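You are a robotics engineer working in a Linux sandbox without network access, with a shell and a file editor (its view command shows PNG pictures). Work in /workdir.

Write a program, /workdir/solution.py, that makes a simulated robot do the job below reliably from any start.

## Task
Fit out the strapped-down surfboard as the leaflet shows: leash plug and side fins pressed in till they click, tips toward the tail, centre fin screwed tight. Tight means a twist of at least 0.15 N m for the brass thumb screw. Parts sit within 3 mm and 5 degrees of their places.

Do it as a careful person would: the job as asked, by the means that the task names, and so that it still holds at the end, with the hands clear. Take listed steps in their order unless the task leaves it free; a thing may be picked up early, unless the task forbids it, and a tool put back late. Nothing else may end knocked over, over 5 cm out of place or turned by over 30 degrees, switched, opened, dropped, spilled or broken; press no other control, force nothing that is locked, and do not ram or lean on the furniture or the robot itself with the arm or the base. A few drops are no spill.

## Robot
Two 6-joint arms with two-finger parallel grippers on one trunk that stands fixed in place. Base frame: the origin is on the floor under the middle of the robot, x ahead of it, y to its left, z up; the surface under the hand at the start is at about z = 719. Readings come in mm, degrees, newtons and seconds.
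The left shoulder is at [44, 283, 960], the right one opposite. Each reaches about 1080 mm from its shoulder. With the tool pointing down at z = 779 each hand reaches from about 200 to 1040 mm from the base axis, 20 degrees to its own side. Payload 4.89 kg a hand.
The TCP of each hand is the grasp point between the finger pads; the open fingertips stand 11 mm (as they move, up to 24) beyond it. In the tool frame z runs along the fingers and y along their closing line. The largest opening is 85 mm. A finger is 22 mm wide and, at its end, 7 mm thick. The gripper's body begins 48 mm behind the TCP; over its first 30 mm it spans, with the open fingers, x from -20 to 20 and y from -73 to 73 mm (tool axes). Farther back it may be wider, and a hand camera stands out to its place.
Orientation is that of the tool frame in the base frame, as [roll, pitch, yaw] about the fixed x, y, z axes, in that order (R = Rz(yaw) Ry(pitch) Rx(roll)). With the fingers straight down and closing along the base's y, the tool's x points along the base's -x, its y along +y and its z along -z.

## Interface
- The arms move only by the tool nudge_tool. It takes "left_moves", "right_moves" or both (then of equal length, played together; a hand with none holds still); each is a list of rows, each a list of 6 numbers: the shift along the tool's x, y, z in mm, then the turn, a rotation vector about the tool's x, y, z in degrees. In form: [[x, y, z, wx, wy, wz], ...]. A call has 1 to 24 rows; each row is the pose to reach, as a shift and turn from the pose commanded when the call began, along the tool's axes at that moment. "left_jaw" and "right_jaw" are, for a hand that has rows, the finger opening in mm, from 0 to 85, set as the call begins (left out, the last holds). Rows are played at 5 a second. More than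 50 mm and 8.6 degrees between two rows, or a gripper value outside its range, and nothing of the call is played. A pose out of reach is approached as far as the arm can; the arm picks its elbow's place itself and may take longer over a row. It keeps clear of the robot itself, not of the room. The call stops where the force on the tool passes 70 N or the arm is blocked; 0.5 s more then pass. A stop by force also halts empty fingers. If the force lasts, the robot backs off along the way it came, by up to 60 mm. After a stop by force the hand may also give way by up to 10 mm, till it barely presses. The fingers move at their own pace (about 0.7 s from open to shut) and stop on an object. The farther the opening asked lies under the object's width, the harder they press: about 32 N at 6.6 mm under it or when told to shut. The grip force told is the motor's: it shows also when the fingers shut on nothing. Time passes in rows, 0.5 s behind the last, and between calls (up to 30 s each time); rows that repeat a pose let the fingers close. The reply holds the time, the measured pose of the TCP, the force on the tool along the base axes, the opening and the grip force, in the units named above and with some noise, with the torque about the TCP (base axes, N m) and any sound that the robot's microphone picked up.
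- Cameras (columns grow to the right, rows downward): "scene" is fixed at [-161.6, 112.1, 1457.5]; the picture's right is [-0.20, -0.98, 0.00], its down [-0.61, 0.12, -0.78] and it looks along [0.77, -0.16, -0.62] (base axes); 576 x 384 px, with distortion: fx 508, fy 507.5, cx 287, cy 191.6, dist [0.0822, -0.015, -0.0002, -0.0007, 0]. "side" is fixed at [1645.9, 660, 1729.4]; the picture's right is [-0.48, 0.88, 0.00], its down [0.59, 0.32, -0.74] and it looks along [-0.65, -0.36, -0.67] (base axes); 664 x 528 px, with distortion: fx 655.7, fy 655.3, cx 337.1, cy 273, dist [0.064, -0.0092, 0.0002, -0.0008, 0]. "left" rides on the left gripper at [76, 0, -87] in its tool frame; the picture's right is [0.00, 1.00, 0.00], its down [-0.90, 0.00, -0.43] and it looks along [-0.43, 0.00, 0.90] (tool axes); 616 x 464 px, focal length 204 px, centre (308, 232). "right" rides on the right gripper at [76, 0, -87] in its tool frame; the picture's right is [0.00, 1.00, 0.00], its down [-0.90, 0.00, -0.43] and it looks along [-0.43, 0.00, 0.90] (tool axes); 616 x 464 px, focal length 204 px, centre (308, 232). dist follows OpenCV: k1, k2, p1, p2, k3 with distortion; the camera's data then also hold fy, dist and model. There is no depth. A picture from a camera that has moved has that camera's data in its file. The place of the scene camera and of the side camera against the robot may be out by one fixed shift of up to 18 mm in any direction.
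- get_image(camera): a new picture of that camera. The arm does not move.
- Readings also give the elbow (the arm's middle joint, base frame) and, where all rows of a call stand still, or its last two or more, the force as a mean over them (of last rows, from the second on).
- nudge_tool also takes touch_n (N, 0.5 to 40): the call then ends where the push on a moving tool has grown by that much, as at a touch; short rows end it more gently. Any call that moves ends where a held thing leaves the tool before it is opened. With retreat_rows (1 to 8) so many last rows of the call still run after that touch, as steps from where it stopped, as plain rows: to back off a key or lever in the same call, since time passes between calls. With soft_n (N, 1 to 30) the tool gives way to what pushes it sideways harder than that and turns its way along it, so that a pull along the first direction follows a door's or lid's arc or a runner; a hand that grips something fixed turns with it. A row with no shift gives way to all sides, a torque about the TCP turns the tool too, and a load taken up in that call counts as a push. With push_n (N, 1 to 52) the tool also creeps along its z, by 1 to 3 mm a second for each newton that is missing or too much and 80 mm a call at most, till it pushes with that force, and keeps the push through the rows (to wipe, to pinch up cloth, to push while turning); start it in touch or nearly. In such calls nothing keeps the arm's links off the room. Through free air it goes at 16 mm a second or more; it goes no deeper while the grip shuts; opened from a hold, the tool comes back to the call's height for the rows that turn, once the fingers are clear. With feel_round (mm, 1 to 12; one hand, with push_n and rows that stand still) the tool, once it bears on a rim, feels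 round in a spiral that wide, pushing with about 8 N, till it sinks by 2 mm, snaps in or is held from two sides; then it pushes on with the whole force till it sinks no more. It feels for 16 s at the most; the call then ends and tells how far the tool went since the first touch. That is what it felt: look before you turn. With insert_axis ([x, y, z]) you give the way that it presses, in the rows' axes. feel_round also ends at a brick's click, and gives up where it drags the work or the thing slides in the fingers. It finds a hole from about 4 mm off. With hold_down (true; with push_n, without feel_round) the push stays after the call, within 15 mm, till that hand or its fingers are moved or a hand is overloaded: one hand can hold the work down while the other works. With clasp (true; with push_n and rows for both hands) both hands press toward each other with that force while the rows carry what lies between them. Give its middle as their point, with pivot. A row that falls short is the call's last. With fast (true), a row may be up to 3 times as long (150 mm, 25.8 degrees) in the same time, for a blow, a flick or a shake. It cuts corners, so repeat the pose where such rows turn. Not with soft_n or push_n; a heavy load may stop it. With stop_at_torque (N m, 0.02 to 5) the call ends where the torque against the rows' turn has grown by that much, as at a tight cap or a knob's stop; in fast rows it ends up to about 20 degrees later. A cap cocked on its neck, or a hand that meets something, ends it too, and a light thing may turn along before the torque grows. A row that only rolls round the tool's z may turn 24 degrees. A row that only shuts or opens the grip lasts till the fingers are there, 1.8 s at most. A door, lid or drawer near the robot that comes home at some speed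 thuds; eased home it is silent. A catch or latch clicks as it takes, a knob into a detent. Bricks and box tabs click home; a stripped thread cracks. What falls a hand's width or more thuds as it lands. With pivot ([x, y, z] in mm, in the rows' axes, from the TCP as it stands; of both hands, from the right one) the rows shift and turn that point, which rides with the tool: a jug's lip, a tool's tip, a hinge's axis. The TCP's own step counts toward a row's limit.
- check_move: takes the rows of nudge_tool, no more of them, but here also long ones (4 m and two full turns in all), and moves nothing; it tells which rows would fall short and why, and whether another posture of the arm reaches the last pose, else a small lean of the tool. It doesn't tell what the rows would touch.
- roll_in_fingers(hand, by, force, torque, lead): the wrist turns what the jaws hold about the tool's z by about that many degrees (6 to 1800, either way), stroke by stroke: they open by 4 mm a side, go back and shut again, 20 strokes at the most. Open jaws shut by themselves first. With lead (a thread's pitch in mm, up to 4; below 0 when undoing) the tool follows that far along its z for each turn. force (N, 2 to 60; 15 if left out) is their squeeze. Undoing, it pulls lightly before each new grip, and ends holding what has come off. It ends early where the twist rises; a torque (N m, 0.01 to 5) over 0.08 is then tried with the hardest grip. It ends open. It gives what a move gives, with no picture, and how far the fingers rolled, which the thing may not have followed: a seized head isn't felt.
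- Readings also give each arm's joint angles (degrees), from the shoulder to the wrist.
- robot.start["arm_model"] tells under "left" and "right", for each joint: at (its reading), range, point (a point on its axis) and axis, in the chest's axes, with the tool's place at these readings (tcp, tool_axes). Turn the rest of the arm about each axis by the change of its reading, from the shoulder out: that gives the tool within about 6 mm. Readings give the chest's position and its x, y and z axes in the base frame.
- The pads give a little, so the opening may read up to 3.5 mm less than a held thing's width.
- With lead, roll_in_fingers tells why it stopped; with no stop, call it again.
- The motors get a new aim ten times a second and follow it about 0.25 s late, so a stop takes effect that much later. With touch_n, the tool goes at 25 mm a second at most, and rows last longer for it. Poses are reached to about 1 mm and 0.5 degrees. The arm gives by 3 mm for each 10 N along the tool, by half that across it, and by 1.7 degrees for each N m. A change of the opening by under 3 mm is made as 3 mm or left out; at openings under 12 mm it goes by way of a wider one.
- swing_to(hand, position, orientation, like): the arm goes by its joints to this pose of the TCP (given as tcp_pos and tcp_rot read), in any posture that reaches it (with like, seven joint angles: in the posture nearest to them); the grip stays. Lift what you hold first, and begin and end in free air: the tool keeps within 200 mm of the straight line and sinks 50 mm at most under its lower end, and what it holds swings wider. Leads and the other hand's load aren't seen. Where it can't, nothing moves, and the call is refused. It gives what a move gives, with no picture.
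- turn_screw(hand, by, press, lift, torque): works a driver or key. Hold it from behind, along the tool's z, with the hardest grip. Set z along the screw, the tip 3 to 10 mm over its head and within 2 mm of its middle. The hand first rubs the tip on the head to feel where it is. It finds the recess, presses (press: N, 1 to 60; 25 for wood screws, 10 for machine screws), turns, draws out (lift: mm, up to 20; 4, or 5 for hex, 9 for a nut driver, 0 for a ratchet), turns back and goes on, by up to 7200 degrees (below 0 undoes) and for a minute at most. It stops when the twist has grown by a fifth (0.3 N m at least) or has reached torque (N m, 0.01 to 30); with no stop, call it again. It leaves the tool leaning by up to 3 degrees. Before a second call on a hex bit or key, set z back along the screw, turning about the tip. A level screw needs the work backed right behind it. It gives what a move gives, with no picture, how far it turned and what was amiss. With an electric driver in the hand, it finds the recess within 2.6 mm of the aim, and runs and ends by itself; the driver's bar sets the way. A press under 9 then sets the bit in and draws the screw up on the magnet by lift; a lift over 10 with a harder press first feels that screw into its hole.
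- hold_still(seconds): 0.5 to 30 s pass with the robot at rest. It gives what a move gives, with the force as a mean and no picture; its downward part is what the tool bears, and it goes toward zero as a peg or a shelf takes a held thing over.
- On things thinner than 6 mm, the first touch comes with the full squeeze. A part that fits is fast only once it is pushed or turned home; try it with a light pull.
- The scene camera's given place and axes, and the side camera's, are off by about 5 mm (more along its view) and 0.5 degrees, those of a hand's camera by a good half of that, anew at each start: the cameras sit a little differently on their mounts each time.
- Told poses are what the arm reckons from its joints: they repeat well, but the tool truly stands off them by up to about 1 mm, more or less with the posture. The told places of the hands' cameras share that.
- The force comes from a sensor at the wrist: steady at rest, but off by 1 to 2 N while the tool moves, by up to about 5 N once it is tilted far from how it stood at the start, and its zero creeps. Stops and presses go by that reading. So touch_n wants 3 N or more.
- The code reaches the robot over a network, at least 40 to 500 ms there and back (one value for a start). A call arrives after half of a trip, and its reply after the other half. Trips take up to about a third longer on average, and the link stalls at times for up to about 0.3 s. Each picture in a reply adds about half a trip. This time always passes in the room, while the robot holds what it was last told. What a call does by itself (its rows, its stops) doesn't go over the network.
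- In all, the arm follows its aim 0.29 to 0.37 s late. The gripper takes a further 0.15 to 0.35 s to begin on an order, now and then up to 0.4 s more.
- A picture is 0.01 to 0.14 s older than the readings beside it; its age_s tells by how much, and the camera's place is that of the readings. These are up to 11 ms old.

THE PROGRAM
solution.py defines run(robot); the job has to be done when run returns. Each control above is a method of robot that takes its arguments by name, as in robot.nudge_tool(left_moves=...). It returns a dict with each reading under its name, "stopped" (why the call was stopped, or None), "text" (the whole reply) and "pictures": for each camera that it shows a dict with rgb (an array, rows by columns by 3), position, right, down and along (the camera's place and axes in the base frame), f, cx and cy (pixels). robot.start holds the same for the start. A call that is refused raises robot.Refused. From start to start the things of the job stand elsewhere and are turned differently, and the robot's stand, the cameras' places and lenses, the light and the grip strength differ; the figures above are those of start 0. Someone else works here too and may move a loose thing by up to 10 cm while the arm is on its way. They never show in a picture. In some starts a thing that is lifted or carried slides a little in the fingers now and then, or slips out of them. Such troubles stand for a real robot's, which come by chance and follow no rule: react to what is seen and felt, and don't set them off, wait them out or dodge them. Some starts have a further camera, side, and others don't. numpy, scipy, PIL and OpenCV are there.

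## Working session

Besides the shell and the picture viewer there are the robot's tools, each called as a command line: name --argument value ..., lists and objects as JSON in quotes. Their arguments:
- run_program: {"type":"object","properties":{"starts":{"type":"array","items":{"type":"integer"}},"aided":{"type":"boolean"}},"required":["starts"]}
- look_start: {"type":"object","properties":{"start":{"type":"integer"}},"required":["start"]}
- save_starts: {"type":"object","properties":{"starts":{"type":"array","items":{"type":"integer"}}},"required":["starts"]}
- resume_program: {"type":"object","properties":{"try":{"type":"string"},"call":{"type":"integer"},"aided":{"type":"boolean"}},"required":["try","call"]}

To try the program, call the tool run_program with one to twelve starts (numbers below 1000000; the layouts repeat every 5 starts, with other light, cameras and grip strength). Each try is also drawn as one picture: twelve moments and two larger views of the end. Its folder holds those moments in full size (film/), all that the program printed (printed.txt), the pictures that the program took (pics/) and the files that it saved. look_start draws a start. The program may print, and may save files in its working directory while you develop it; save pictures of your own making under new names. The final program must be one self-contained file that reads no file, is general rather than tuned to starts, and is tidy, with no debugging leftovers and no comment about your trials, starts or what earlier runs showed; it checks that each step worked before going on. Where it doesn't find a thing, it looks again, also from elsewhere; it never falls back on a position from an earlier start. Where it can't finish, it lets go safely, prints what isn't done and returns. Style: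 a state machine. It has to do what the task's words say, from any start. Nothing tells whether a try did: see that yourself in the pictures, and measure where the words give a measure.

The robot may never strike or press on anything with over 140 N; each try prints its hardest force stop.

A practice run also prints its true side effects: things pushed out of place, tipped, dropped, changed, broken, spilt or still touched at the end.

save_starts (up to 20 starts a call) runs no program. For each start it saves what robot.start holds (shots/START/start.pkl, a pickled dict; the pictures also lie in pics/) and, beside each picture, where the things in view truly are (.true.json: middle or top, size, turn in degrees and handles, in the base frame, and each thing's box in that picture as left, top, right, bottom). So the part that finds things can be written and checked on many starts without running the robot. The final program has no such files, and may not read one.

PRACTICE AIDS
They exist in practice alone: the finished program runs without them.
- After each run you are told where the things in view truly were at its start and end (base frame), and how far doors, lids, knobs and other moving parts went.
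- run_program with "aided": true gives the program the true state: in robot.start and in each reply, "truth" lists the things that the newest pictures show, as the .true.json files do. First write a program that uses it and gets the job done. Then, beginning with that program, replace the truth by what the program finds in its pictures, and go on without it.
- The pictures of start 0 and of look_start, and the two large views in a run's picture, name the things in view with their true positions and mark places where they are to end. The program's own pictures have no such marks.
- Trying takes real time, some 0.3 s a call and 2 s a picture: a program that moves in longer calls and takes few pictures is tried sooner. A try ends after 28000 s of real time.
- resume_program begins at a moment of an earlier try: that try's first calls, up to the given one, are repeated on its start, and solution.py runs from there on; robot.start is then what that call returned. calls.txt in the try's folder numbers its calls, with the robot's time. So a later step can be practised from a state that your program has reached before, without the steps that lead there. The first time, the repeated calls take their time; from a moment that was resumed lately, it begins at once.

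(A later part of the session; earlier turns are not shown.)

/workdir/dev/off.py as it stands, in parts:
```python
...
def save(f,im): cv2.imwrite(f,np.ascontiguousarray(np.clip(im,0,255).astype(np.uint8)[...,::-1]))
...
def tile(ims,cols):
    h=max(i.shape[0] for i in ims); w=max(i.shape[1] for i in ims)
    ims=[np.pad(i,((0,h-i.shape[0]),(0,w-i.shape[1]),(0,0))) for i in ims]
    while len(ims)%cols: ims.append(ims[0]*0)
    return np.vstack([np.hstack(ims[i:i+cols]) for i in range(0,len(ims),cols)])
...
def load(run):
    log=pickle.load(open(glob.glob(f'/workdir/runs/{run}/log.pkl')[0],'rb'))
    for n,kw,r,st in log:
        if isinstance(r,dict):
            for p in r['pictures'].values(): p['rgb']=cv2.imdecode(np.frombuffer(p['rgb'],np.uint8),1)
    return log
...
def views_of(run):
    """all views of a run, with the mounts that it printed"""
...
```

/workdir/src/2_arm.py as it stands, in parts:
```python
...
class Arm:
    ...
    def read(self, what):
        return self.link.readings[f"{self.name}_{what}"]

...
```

View /workdir/runs/009_start0/film.png

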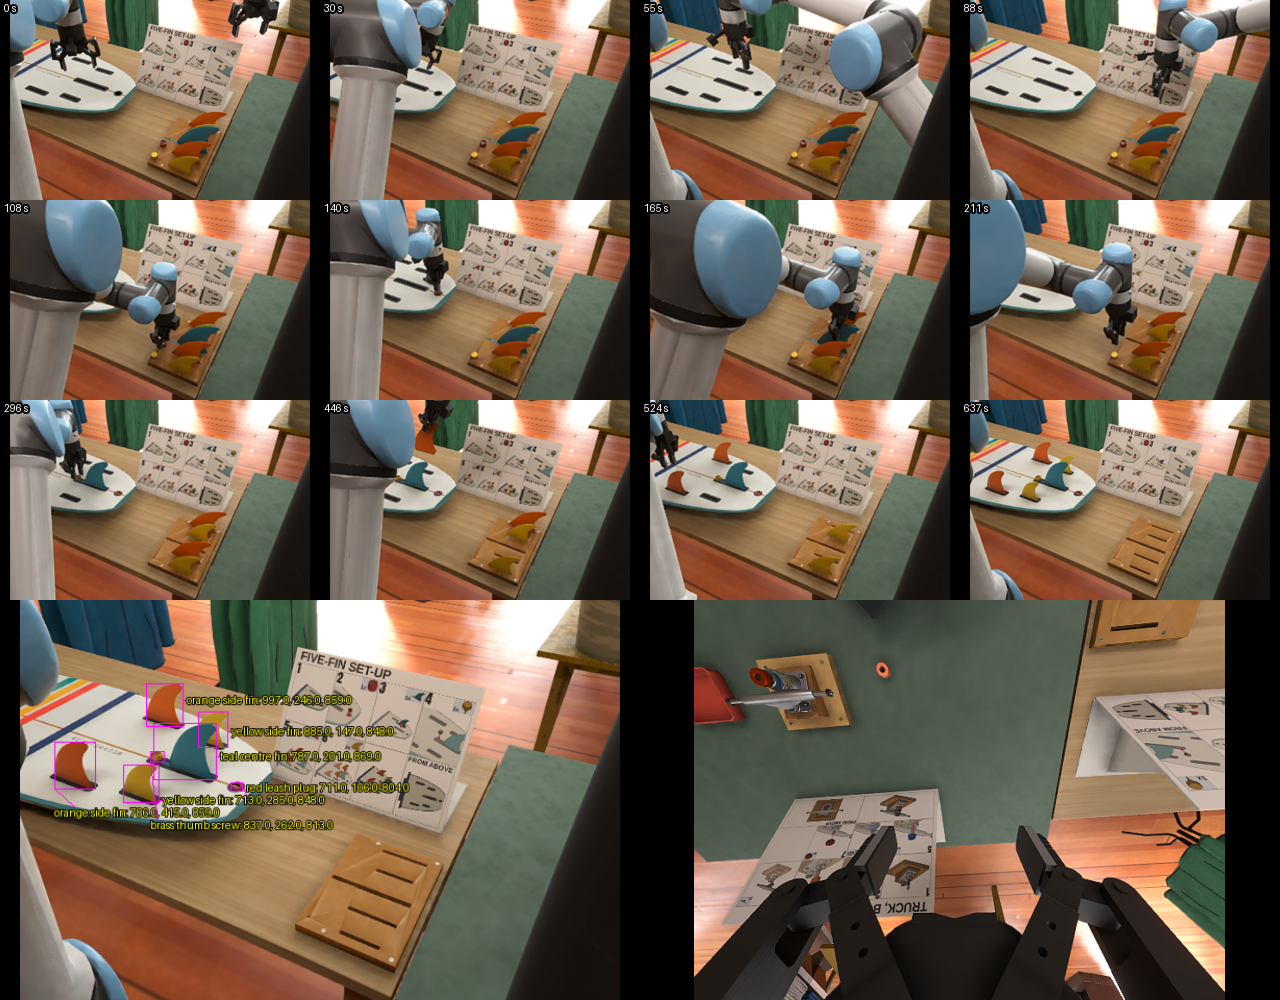

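```bash
cd /workdir && python3 - <<'E'
exec(open('/workdir/dev/off.py').read())
log=load('009_start0')
print(log[66][2]['stopped']); print([l for l in log[66][2]['text'].split('\n') if 'stop' in l])
print(log[129][2]['text']); print(log[127][2]['text'])
E
```

```text
stopped in row 6 (left hand): the force on the tool changed by as much as was asked; the commanded pose now lies on the row's line, as far along as the tool got
["stopped in row 6 (left hand): the force on the tool changed by as much as was asked; the commanded pose now lies on the row's line, as far along as the tool got"]
t: 417.7
left_tcp_pos: [836.2, 262.1, 847.3]
left_tcp_rot: [-179.8, -0.4, -145.7]
left_wrist_force: [0.0, -0.4, 0.0]
left_mean force: [0.0, -0.26, 0.26]
left_wrist_torque: [0.04, 0.01, 0.02]
left_grip_width: 34.8
left_gripper_force: 0.1
left_joint angles: [1.6, 48.7, 0.0, 63.8, 112.4, 89.6, 36.0]
left_elbow: [378.9, 404.2, 1240.0]
right_tcp_pos: [450.0, -599.8, 1099.8]
right_tcp_rot: [-179.8, 0.1, 137.0]
right_wrist_force: [0.1, -0.4, -0.7]
right_mean force: [0.24, -0.36, -0.53]
right_wrist_torque: [0.06, 0.0, -0.01]
right_grip_width: 85.2
right_gripper_force: 0.0
right_joint angles: [-42.8, -11.2, 0.0, 106.4, 95.3, 90.2, 0.2]
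right_elbow: [4.0, -359.0, 1376.9]
chest position: [-0.0, -0.0, 960.1]
chest axes: [[1.0, 0.0, 0.0], [0.0, 1.0, 0.0], [0.0, 0.0, 1.0]]
fingers rolled: 0.0
strokes: 2
stopped: the twist at the wrist rose to the torque asked for
t: 397.0
left_tcp_pos: [836.3, 261.9, 847.8]
left_tcp_rot: [-179.8, 0.6, 50.6]
left_wrist_force: [-0.6, 0.0, -0.1]
left_mean force: [-0.39, 0.15, -0.03]
left_wrist_torque: [0.0, -0.08, 0.04]
left_grip_width: 34.8
left_gripper_force: 0.0
left_joint angles: [1.7, 48.9, 0.0, 63.3, 111.7, 89.6, -127.8]
left_elbow: [380.0, 403.8, 1238.9]
right_tcp_pos: [450.1, -599.8, 1099.8]
right_tcp_rot: [-179.8, 0.1, 137.0]
right_wrist_force: [0.3, -0.2, -0.5]
right_mean force: [0.18, -0.37, -0.66]
right_wrist_torque: [0.04, 0.04, -0.02]
right_grip_width: 85.2
right_gripper_force: 0.1
right_joint angles: [-42.8, -11.2, 0.0, 106.4, 95.3, 90.2, 0.2]
right_elbow: [4.0, -359.0, 1376.9]
chest position: [-0.0, -0.0, 960.1]
chest axes: [[1.0, 0.0, 0.0], [0.0, 1.0, 0.0], [0.0, 0.0, 1.0]]
fingers rolled: 720.0
strokes: 5
```

run_program --starts '[1,2,3,4]' --aided true

```text
start 1: the program ran to its end; ended at 557 s after 226 calls; force stops 0; side effects: none; picture: runs/010_start1/film.png
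truly, at the start (base frame, mm): teal centre fin middle [485.0, -61.0, 794.0], turned -122.0 degrees; orange side fin middle [429.0, -50.0, 783.0], turned -122.0 degrees; orange side fin middle [564.0, -134.0, 783.0], turned -122.0 degrees; yellow side fin middle [386.0, -20.0, 773.0], turned -122.0 degrees; yellow side fin middle [521.0, -104.0, 773.0], turned -122.0 degrees; brass thumb screw middle [444.0, 67.0, 737.0], turned -122.0 degrees; red leash plug middle [494.0, 32.0, 743.0], turned -117.0 degrees; leaflet middle [876.0, -130.0, 848.0], turned -108.0 degrees
truly, at the end (base frame, mm): teal centre fin middle [791.0, 299.0, 866.0], turned -122.0 degrees; orange side fin middle [994.0, 370.0, 855.0], turned -122.0 degrees; orange side fin middle [765.0, 513.0, 855.0], turned -122.0 degrees; yellow side fin middle [894.0, 258.0, 845.0], turned -122.0 degrees; yellow side fin middle [708.0, 374.0, 845.0], turned -122.0 degrees; brass thumb screw middle [833.0, 367.0, 811.0], turned 39.0 degrees; red leash plug middle [727.0, 196.0, 800.0], turned -122.0 degrees; truck hanger middle [258.0, -737.0, 795.0], turned -122.0 degrees; leaflet middle [580.0, -878.0, 848.0], turned -122.0 degrees
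6 grasp
  located [-0.3   1.31 -0.09  0.    0.   -0.37] 0.79 78
  shut 5.1 33.6 [-1.58  1.04  0.34] [ 0.35 -0.44  0.28  0.1  -0.1  -0.25]
== #182 t=464 carry
  expect [899.31 266.16 830.49] [([895.0, 259.0, 869.0], -123.0, 1, [816.0, 922.0]), ([521.0, -104.0, 773.0], -122.0, 0, [720.0, 826.0])]
  mouth [ 0.5   0.6  -0.33  0.    0.   -0.  ] 0.91 84
== #185 t=472 enter
   aim [0. 0.] 2.0 at [-0.    0.02] 1.9 F [ 0.16  0.04 -0.08]
   aim [0. 0.] 3.5 at [0.2  0.24] 3.7 F [0.15 0.26 0.51]
   aim [0. 0.] 5.0 at [0.09 0.41] 4.8 F [0.26 0.2  0.14]
   aim [0. 0.] 6.5 at [-0.03  0.22] 6.6 F [0.08 0.01 0.16]
== #191 t=484 press_fin
   deep (array([0.28, 0.3 ]), np.float64(11.93329271466825)) [ 0.38 -0.23  0.41]
   press [ 0.26 -0.43 -0.8 ] tool over mouth 58.4 F [ 0.87 -1.26  3.16] 5.1
   press [-0.01 -0.36 -1.1 ] tool over mouth 58.1 F [ 2.64 -2.9   8.01] 5.1
      #195 nudge_tool ['heard: snap']
   press [ 0.15 -0.62 -2.  ] tool over mouth 57.2 F [ 2.77 -3.6  10.73] 5.1
   clicked True (array([ 0.43, -0.44]), np.float64(13.933400994943973)) [ 2.26 -1.99  1.05]
== #198 t=497 inspect
  fitted [899.62 265.35 805.63] [([894.0, 258.0, 845.0], -122.0, 0, [792.0, 898.0]), ([521.0, -104.0, 773.0], -122.0, 0, [720.0, 826.0])]
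== #200 t=500 choose
near rear fin left cost 0.0 slot 53 relay False
== #200 t=500 grasp
  located [-0.32  1.6   0.34  0.    0.   -0.15] 1.0 48
  shut 5.1 33.3 [-0.76  0.78  0.39] [ 0.01 -0.92 -0.39  0.1  -0.1  -0.04]
== #207 t=516 carry
  expect [712.4  382.51 830.83] [([894.0, 258.0, 845.0], -122.0, 0, [792.0, 898.0]), ([707.0, 375.0, 869.0], -122.0, 1, [816.0, 922.0])]
  mouth [-0.26  0.38  0.06  0.    0.   -0.09] 0.9 84
== #210 t=523 enter
   aim [0. 0.] 2.0 at [0.15 0.13] 2.6 F [-0.34  0.05  0.31]
   aim [0. 0.] 3.5 at [0.29 0.23] 3.6 F [-0.41  0.37  0.21]
   aim [0. 0.] 5.0 at [0.27 0.32] 4.8 F [-0.19  0.07  0.33]
   aim [0. 0.] 6.5 at [0.21 0.41] 7.0 F [-0.11 -0.08  0.18]
== #216 t=534 press_fin
   deep (array([0.1 , 0.22]), np.float64(12.090725126526086)) [0.03 0.16 0.35]
   press [ 0.22  0.02 -0.6 ] tool over mouth 59.1 F [ 0.29 -0.86  3.54] 5.1
      #219 nudge_tool ['heard: snap']
   press [ 0.02 -0.22 -2.1 ] tool over mouth 57.6 F [ 1.03 -2.33  7.53] 5.1
   clicked True (array([ 0.12, -0.02]), np.float64(14.1907251265261)) [-0.23 -0.03  0.97]
== #222 t=546 inspect
  fitted [712.77 381.91 806.02] [([894.0, 258.0, 845.0], -122.0, 0, [792.0, 898.0]), ([708.0, 374.0, 845.0], -122.0, 0, [792.0, 898.0])]
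== #224 t=548 choose
== #224 t=548 finish

start 2: the program ran to its end; ended at 702 s after 260 calls; force stops 0; side effects: none; picture: runs/010_start2/film.png
truly, at the start (base frame, mm): teal centre fin middle [708.0, -456.0, 804.0], turned -99.0 degrees; orange side fin middle [653.0, -467.0, 793.0], turned -99.0 degrees; orange side fin middle [810.0, -492.0, 793.0], turned -99.0 degrees; yellow side fin middle [601.0, -457.0, 782.0], turned -99.0 degrees; yellow side fin middle [758.0, -481.0, 782.0], turned -99.0 degrees; brass thumb screw middle [621.0, -354.0, 746.0], turned -99.0 degrees; red leash plug middle [678.0, -368.0, 752.0], turned -101.0 degrees
truly, at the end (base frame, mm): teal centre fin middle [849.0, -4.0, 875.0], turned -99.0 degrees; orange side fin middle [1008.0, 140.0, 865.0], turned -99.0 degrees; orange side fin middle [741.0, 182.0, 865.0], turned -99.0 degrees; yellow side fin middle [960.0, -2.0, 854.0], turned -99.0 degrees; yellow side fin middle [743.0, 32.0, 854.0], turned -99.0 degrees; brass thumb screw middle [861.0, 75.0, 818.0], turned -103.0 degrees; red leash plug middle [830.0, -124.0, 809.0], turned -97.0 degrees
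0], -99.0, 1, [826.0, 932.0]), ([758.0, -481.0, 782.0], -99.0, 0, [729.0, 835.0])]
  mouth [0.72 0.08 0.05 0.   0.   0.05] 0.81 43
== #217 t=615 enter
   aim [0. 0.] 2.0 at [-0.2   0.27] 2.1 F [-0.17 -0.22  0.43]
   aim [0. 0.] 3.5 at [-0.41  0.43] 3.5 F [0.32 0.58 0.5 ]
   aim [0. 0.] 5.0 at [-0.1   0.24] 5.4 F [-0.08  0.17 -0.01]
   aim [0. 0.] 6.5 at [-0.13  0.44] 6.4 F [-0.1   0.04 -0.04]
== #223 t=626 press_fin
   deep (array([-0.06,  0.65]), np.float64(12.153278829038506)) [-0.27 -0.15 -0.4 ]
   press [-0.27 -0.24 -1.5 ] tool over mouth 72.4 F [ 0.24 -0.62  2.25] 4.4
   press [-0.15 -0.33 -1.8 ] tool over mouth 72.1 F [ 0.09 -0.93  6.  ] 4.4
      #227 nudge_tool ['heard: snap']
   press [-0.35 -0.36 -2.8 ] tool over mouth 71.1 F [-0.82 -0.97  9.67] 4.4
   clicked True (array([-0.83,  0.24]), np.float64(14.770592649915034)) [ 0.54 -4.26  2.02]
== #230 t=640 inspect
  fitted [961.58   6.   815.43] [([960.0, -2.0, 854.0], -99.0, 0, [801.0, 907.0]), ([758.0, -481.0, 782.0], -99.0, 0, [729.0, 835.0])]
== #232 t=642 choose
near rear fin right cost 0.0 slot 53 relay False
== #232 t=642 grasp
  located [-0.41  1.54  0.59  0.    0.    0.05] 1.0 48
  shut 5.1 34.4 [-1.65  0.3   0.82] [-0.26  0.05  0.06  0.4  -0.   -0.1 ]
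== #238 t=657 carry
  expect [744.28  40.86 840.38] [([960.0, -2.0, 854.0], -99.0, 0, [801.0, 907.0]), ([743.0, 33.0, 878.0], -99.0, 1, [825.0, 931.0])]
  mouth [ 0.52  0.21 -0.05  0.    0.   -0.06] 0.92 85
== #241 t=664 enter
   aim [0. 0.] 2.0 at [-0.16  0.03] 1.8 F [-0.65  0.45 -0.02]
   aim [0. 0.] 3.5 at [-0.21  0.31] 3.1 F [0.72 0.6  1.95]
   aim [0. 0.] 5.0 at [-0.19  0.1 ] 5.1 F [0.03 0.14 0.37]
   aim [0. 0.] 6.5 at [-0.32  0.28] 6.0 F [ 0.33 -0.25  0.34]
   aim [0. 0.] 8.0 at [0.   0.13] 8.1 F [-0.33  0.3  -0.29]
== #248 t=677 press_fin
   deep (array([0.1 , 0.15]), np.float64(12.05070364581917)) [0.29 0.18 0.01]
   press [ 0.02 -0.1  -0.6 ] tool over mouth 58.7 F [ 0.59 -0.22  3.02] 5.1
   press [-0.1  -0.02 -0.7 ] tool over mouth 58.6 F [ 1.3  -0.93  7.41] 5.1
   press [-0.1  -0.02 -0.9 ] tool over mouth 58.4 F [ 2.28 -1.76 12.48] 5.1
      #253 nudge_tool ['heard: snap']
   press [ 0.28 -0.46 -1.8 ] tool over mouth 57.5 F [ 3.84 -4.   15.49] 5.1
   clicked True (array([ 0.25, -0.21]), np.float64(13.834601965332201)) [-0.21  0.23  0.46]
== #256 t=691 inspect
  fitted [744.4   40.3  815.33] [([960.0, -2.0, 854.0], -99.0, 0, [801.0, 907.0]), ([743.0, 32.0, 854.0], -99.0, 0, [801.0, 907.0])]
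== #258 t=694 choose
== #258 t=694 finish

start 3: the program ran to its end; ended at 167 s after 81 calls; force stops 0; side effects: fin centre is still touched; picture: runs/010_start3/film.png
truly, at the start (base frame, mm): teal centre fin middle [665.0, -516.0, 801.0], turned -104.0 degrees; orange side fin middle [608.0, -522.0, 790.0], turned -104.0 degrees; orange side fin middle [763.0, -560.0, 790.0], turned -104.0 degrees; yellow side fin middle [557.0, -507.0, 779.0], turned -104.0 degrees; yellow side fin middle [712.0, -545.0, 779.0], turned -104.0 degrees; brass thumb screw middle [586.0, -406.0, 743.0], turned -104.0 degrees; red leash plug middle [645.0, -427.0, 749.0], turned -110.0 degrees
truly, at the end (base frame, mm): teal centre fin middle [843.0, -78.0, 884.0], turned -104.0 degrees; orange side fin middle [608.0, -522.0, 790.0], turned -104.0 degrees; orange side fin middle [763.0, -560.0, 790.0], turned -104.0 degrees; yellow side fin middle [557.0, -507.0, 779.0], turned -104.0 degrees; yellow side fin middle [712.0, -545.0, 779.0], turned -104.0 degrees; brass thumb screw middle [586.0, -406.0, 743.0], turned -104.0 degrees; red leash plug middle [815.0, -196.0, 807.0], turned -105.0 degrees; leaflet middle [1100.0, -379.0, 855.0], turned -110.0 degrees
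 0.02 -0.11] 2.9 F [-1.72 -0.85  0.9 ]
   aim [0. 0.] 5.0 at [ 0.02 -0.11] 3.8 F [-0.86 -0.92  2.74]
   aim [ 0.15 -0.48] 5.4 at [ 0.02 -0.11] 3.8 F [-0.83 -0.91  2.77]
   aim [ 0.61 -0.09] 5.7 at [ 0.09 -0.12] 4.2 F [-2.76  0.73  3.65]
== #57 t=120 press_plug
  released [([815.0, -196.0, 817.0], -105.0, 0, [808.0, 826.0])]
      #62 nudge_tool ["stopped in row 7 (right hand): the force on the tool changed by as much as was asked; the commanded pose now lies on the row's line, as far along as t"]
   press [-0.02  0.1  -0.1 ] tool over mouth 37.1 F [ 0.32 -0.19  3.66] 0.0
   press [ 0.   0.  -3.1] tool over mouth 34.1 F [ 0.1  -0.33  4.39] 0.0
   press [-0.1  -0.02 -4.7 ] tool over mouth 32.5 F [ 0.08 -0.67  6.17] 0.0
   press [-0.1   0.39 -5.3 ] tool over mouth 31.9 F [ 0.55 -1.43  9.52] 0.0
   press [ 0.12 -0.07 -6.3 ] tool over mouth 30.9 F [ 1.96 -0.96 12.4 ] 0.0
      #68 nudge_tool ['heard: snap']
   press [ 0.1   0.02 -9.4 ] tool over mouth 27.8 F [ 2.22 -1.07 13.3 ] 0.0
   clicked True
== #70 t=142 inspect
  fitted [ 814.81 -195.78  811.07] [([815.0, -196.0, 807.0], -105.0, 0, [798.0, 816.0])]
== #72 t=145 choose
centre fin right cost 0.0 slot 0 relay False
== #72 t=145 grasp
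  located [-0.04  0.19 -0.23  0.    0.   -0.06] 0.89 176
  shut 6.4 40.3 [0.28 0.24 0.46] [ 0.24  0.34 -0.2  -0.1   0.   -0.1 ]
== #78 t=159 carry
  expect [841.85 -86.08 836.48] [([843.0, -78.0, 887.0], -104.0, 3, [808.0, 966.0])]
  mouth [ 0.18 -0.09 -0.39  0.    0.   -0.17] 1.0 129
== #80 t=165 enter
      #81 nudge_tool ["stopped in row 4 (right hand): the force on the tool changed by as much as was asked; the commanded pose now lies on the row's line, as far along as t"]
Traceback (most recent call last):
  File "solution.py", line 1183, in run
    _run(rec)
    ~~~~^^^^^
  File "solution.py", line 1136, in run
    Job(robot).run()
    ~~~~~~~~~~~~~~^^
  File "solution.py", line 865, in run
    state = getattr(self, state.name.lower())()
  File "solution.py", line 1175, in g
    return f(self)
  File "solution.py", line 1035, in enter
    arm.glide(self.tool_for(-4), step=3, touch=5, rest=4)
    ~~~~~~~~~^^^^^^^^^^^^^^^^^^^^^^^^^^^^^^^^^^^^^^^^^^^^
  File "solution.py", line 374, in glide
    raise Trouble(f"the {self.name} arm stopped: {self.link.readings['stopped']}")
<run_path>.Trouble: the right arm stopped: stopped in row 4 (right hand): the force on the tool changed by as much as was asked; the commanded pose now lies on the row's line, as far along as the tool got

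start 4: the program ran to its end; ended at 635 s after 234 calls; force stops 0; side effects: none; picture: runs/010_start4/film.png
truly, at the start (base frame, mm): teal centre fin middle [462.0, -69.0, 797.0], turned -121.0 degrees; orange side fin middle [406.0, -59.0, 786.0], turned -121.0 degrees; orange side fin middle [543.0, -140.0, 786.0], turned -121.0 degrees; yellow side fin middle [362.0, -30.0, 775.0], turned -121.0 degrees; yellow side fin middle [498.0, -111.0, 775.0], turned -121.0 degrees; brass thumb screw middle [419.0, 59.0, 739.0], turned -121.0 degrees; red leash plug middle [456.0, 25.0, 745.0], turned -123.0 degrees; leaflet middle [903.0, -42.0, 851.0], turned -106.0 degrees
truly, at the end (base frame, mm): teal centre fin middle [760.0, 298.0, 868.0], turned -121.0 degrees; orange side fin middle [962.0, 373.0, 858.0], turned -121.0 degrees; orange side fin middle [729.0, 511.0, 858.0], turned -121.0 degrees; yellow side fin middle [865.0, 259.0, 847.0], turned -121.0 degrees; yellow side fin middle [675.0, 371.0, 847.0], turned -121.0 degrees; brass thumb screw middle [801.0, 367.0, 814.0], turned -120.0 degrees; red leash plug middle [698.0, 194.0, 802.0], turned -120.0 degrees; truck hanger middle [249.0, -749.0, 798.0], turned -121.0 degrees; leaflet middle [574.0, -884.0, 851.0], turned -121.0 degrees
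 [ 0.33 -0.53 -0.19  0.    0.   -0.28]
== #189 t=523 carry
  expect [868.8  266.82 833.22] [([864.0, 260.0, 872.0], -121.0, 1, [819.0, 925.0]), ([498.0, -111.0, 775.0], -121.0, 0, [722.0, 828.0])]
  mouth [ 0.4   0.94  0.36  0.    0.   -0.08] 0.9 83
== #192 t=532 enter
   aim [0. 0.] 2.0 at [-0.19  0.32] 2.0 F [ 0.04 -0.28  0.  ]
   aim [0. 0.] 3.5 at [-0.02  0.42] 3.7 F [-0.06 -0.22  0.02]
   aim [0. 0.] 5.0 at [-0.05  0.58] 3.9 F [ 0.51 -0.35  2.  ]
   aim [0. 0.] 6.5 at [0.21 0.44] 6.8 F [ 0.27 -0.21  0.13]
== #198 t=546 press_fin
   deep (array([0.43, 0.44]), np.float64(12.111955547935906)) [ 0.28 -0.11  0.15]
   press [-0.21 -0.24 -1.2 ] tool over mouth 58.3 F [ 0.28 -1.11  2.35] 5.3
   press [-0.16 -0.33 -1.6 ] tool over mouth 57.9 F [ 0.3  -1.51  5.85] 5.3
      #202 nudge_tool ['heard: snap']
   press [ 0.24 -0.79 -2.8 ] tool over mouth 56.7 F [ 1.17 -3.19  9.08] 5.3
   clicked True (array([ 0.62, -0.39]), np.float64(14.811846532795204)) [ 1.69 -2.05  1.57]
== #205 t=562 inspect
  fitted [869.73 266.03 808.44] [([865.0, 259.0, 847.0], -121.0, 0, [794.0, 900.0]), ([498.0, -111.0, 775.0], -121.0, 0, [722.0, 828.0])]
== #207 t=565 choose
near rear fin left cost 0.0 slot 53 relay False
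== #207 t=565 grasp
  located [ 0.52  1.31  0.61  0.    0.   -0.28] 0.98 46
  shut 5.3 41.1 [-0.2  -0.03  0.14] [ 0.09 -0.34 -0.21  0.1  -0.1  -0.06]
== #214 t=585 carry
  expect [680.18 379.57 832.62] [([865.0, 259.0, 847.0], -121.0, 0, [794.0, 900.0]), ([675.0, 372.0, 871.0], -121.0, 1, [818.0, 924.0])]
  mouth [ 0.08  0.59  0.33  0.    0.   -0.21] 0.91 83
== #217 t=592 enter
   aim [0. 0.] 2.0 at [0.02 0.09] 1.7 F [0.22 0.64 0.28]
   aim [0. 0.] 3.5 at [-0.14  0.34] 3.8 F [-0.04  1.11  0.48]
   aim [0. 0.] 5.0 at [-0.24  0.41] 5.0 F [-0.02  0.22 -0.3 ]
   aim [0. 0.] 6.5 at [-0.19  0.32] 6.8 F [-0.14  0.11 -0.22]
== #223 t=606 press_fin
   deep (array([-0.41,  0.3 ]), np.float64(12.090223248397367)) [-0.15 -0.03 -0.3 ]
   press [ 0.26  0.15 -0.7 ] tool over mouth 58.8 F [ 0.26 -1.04  3.74] 5.3
   press [ 0.22  0.02 -0.8 ] tool over mouth 58.7 F [ 0.87 -1.7   8.68] 5.3
      #227 nudge_tool ['heard: snap']
   press [ 0.69 -0.17 -2.  ] tool over mouth 57.5 F [ 2.58 -2.84 11.64] 5.3
   clicked True (array([ 0.28, -0.01]), np.float64(14.089896189490835)) [ 2.48 -1.66  0.91]
== #230 t=622 inspect
  fitted [680.5  378.91 808.41] [([865.0, 259.0, 847.0], -121.0, 0, [794.0, 900.0]), ([675.0, 371.0, 847.0], -121.0, 0, [794.0, 900.0])]
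== #232 t=625 choose
== #232 t=625 finish
```

```bash
cd /workdir && grep -A42 "thumb screw right" runs/010_start2/printed.txt | cut -c1-200 | grep -v "aim \|press " ; grep -A28 "far front fin left" runs/010_start2/printed.txt | cut -c1-200; grep -h "roll\|standing" runs/010_start[14]/printed.txt | cut -c1-220; cat > dev/t4.py <<'E'
exec(open('/workdir/dev/off.py').read())
V,B,log=views_of('010_start3')
vs=list(V.values())[-2:]
W,_,_=views_of('010_start2')
vs+=[v for v in W.values() if v.state=='carry'][3:7]
save('pics/a.png',tile([v.rgb[0:400,158:458] for v in vs],6))
E
python3 dev/t4.py
```

```text
thumb screw right cost 35.0 slot None relay False
== #94 t=188 grasp
  located [-0.75 -0.06  0.57  0.    0.   -0.  ] 0.84 [ 621.04 -353.79  762.55] [([621.0, -354.0, 746.0], -99.0, 0, [731.0, 762.0])]
  shut 23.6 37.1 [-0.51  0.14  0.61] [-0.33 -0.48  0.17  0.07  0.1   0.16]
== #102 t=203 carry
  in hand [ 0.3  -0.32  0.21 -0.    0.   -0.  ] 0.89
  expect [861.05  74.82 856.05] [([860.0, 75.0, 840.0], -99.0, 0, [824.0, 856.0])]
  mouth [ 0.6   0.1  -0.18  0.    0.    0.06] 0.98 44
  hole [ 0.  0.  0.  0.  0. -0.] 0.0 0
== #105 t=211 enter
== #110 t=221 tighten
  standing [-1.61 -0.47 24.65  0.    0.   -0.  ] 0.819672131147541 [([861.0, 75.0, 822.0], -100.0, 0, [807.0, 838.0])]
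   roll 720.0 5 None [860.8  74.9 856.2] [ 0.12  0.04 -0.03] [0.01, 0.02, 0.0] [([861.0, 75.0, 821.0], -99.0, 0, [806.0, 837.0])]
   roll 720.0 5 None [860.3  75.5 855.1] [ 0.31 -0.27 -0.47] [0.02, 0.01, 0.0] [([861.0, 75.0, 820.0], -100.0, 0, [804.0, 835.0])]
   roll 720.0 5 None [861.1  74.6 854.5] [-0.04 -0.09 -0.33] [0.03, 0.02, -0.03] [([861.0, 75.0, 818.0], -97.0, 0, [803.0, 834.0])]
      #125 roll_in_fingers ['stopped: the twist at the wrist rose to the torque asked for']
   roll 1.0 2 the twist at the wrist rose to the torque asked for [861.2  74.7 854.6] [-0.14 -0.25  0.04] [0.04, -0.02, -0.01] [([861.0, 75.0, 818.0], -103.0, 0, [803.0, 834.0])]
== #127 t=414 inspect
  fitted [860.88  73.65 815.19] [([861.0, 75.0, 818.0], -103.0, 0, [803.0, 834.0])]
== #129 t=417 choose
far front fin right cost 10.0 slot -53 relay True
== #129 t=417 grasp
  located [ 0.27  0.96 -0.08  0.    0.   -0.04] 0.91 145
  shut 4.8 34.1 [-1.02  0.02  0.24] [ 0.13  0.01  0.58  0.11 -0.   -0.08]
== #137 t=440 carry
  expect [742.64 193.02 840.71] [([741.0, 183.0, 890.0], -99.0, 0, [826.0, 953.0]), ([810.0, -492.0, 793.0], -99.0, 0, [729.0, 856.0])]
  mouth [ 0.66  0.13 -0.08  0.    0.   -0.05] 0.97 32
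== #140 t=448 enter
== #146 t=459 press_fin
   deep (array([ 0.56, -0.34]), np.float64(12.081178689817584)) [ 0.7  -0.14  0.34]
   clicked False (array([ 0.43, -0.16]), np.float64(13.28117868981763)) [0.36 0.1  1.57]
== #151 t=469 choose
far front fin left cost 150 slot None relay False
== #151 t=469 grasp
  located [-2.   -0.81 -0.08 -0.   -0.    0.13] 0.7 45
far front fin left cost 150 slot None relay False
== #151 t=469 grasp
  located [-2.   -0.81 -0.08 -0.   -0.    0.13] 0.7 45
  shut 64.4 36.3 [-0.1  -3.44  2.22] [-2.16 -0.58 -1.3   0.45 -0.09 -0.12]
== #160 t=494 carry
  in hand [ 0.41  0.25  0.52  0.01 -3.2   0.25] 0.82
  expect [1009.32  150.87  840.54] [([1007.0, 142.0, 887.0], -98.0, 3, [820.0, 954.0]), ([810.0, -492.0, 793.0], -99.0, 0, [729.0, 856.0])]
  mouth [-0.98 -0.24  0.4   0.    0.    0.14] 0.96 45
== #162 t=498 enter
   aim [0. 0.] 2.0 at [-0.06  0.43] -1.7 F [-0.55  0.33  6.42]
   aim [0.  0.7] 1.3 at [-0.02  0.51] -1.8 F [-0.6  -1.38  5.67]
   aim [0.  1.4] 0.8 at [-0.02  0.7 ] -1.7 F [-0.34 -1.46  4.62]
   aim [0 0] 0.6 at [-0.17  0.51] -1.9 F [0.41 0.8  3.66]
   aim [ 0.  -0.7] 0.7 at [-0.22 -1.19] 0.7 F [0.24 0.3  0.86]
   aim [ 0.  -0.7] 2.2 at [-0.08 -0.99] 1.2 F [0.72 0.21 2.19]
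   aim [ 0.  -0.7] 3.7 at [ 0.14 -1.35] 3.3 F [ 0.1  -0.43 -0.13]
   aim [ 0.  -0.7] 5.2 at [ 0.15 -1.22] 5.0 F [ 0.7  -0.21  0.37]
   aim [ 0.  -0.7] 6.7 at [ 0.02 -1.43] 7.0 F [ 0.34 -0.1   0.51]
== #173 t=517 press_fin
   deep (array([-0.14, -1.36]), np.float64(9.978518146970474)) [0.65 2.52 2.81]
      #175 nudge_tool ['heard: snap']
   press [ 0.51  1.29 -1.4 ] tool over mouth 65.2 F [1.36 4.76 6.35] 61.6
   clicked True (array([ 0.18, -0.2 ]), np.float64(11.330959393618826)) [2.78 7.93 1.82]
== #178 t=528 inspect
  fitted [1009.49  152.04  815.77] [([1008.0, 140.0, 865.0], -99.0, 0, [801.0, 928.0]), ([810.0, -492.0, 793.0], -99.0, 0, [729.0, 856.0])]
== #180 t=530 choose
near front fin right cost 10.0 slot 106 relay False
== #180 t=530 grasp
  located [-0.09  0.56  0.62  0.    0.   -0.01] 0.9 89
  standing [-2.82  0.05 25.9   0.    0.    0.  ] 0.7741935483870968 [([833.0, 367.0, 813.0], -122.0, 0, [798.0, 829.0])]
   roll 720.0 5 None [833.2 367.8 848.3] [ 0.06 -0.22 -0.39] [0.1, 0.0, 0.02] [([833.0, 367.0, 812.0], -121.0, 0, [796.0, 827.0])]
      #122 roll_in_fingers ['stopped: the grip shut on nothing']
   roll 151.0 2 the grip shut on nothing [833.7 367.9 851.4] [-0.21 -0.06 -0.06] [0.08, -0.04, 0.01] [([833.0, 367.0, 811.0], 39.0, 0, [796.0, 827.0])]
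  standing [-2.4   0.29 26.31  0.    0.    0.  ] 0.7540983606557377 [([801.0, 367.0, 815.0], -121.0, 0, [800.0, 831.0])]
   roll 720.0 5 None [801.2 366.6 851.5] [ 0.02 -0.17  0.06] [0.06, -0.01, 0.03] [([801.0, 367.0, 814.0], -120.0, 0, [799.0, 830.0])]
      #129 roll_in_fingers ['stopped: the grip shut on nothing']
   roll 0.0 0 the grip shut on nothing [801.  366.6 853.9] [-0.15 -0.29  1.61] [0.08, -0.1, 0.03] [([801.0, 367.0, 814.0], -120.0, 0, [799.0, 830.0])]
```

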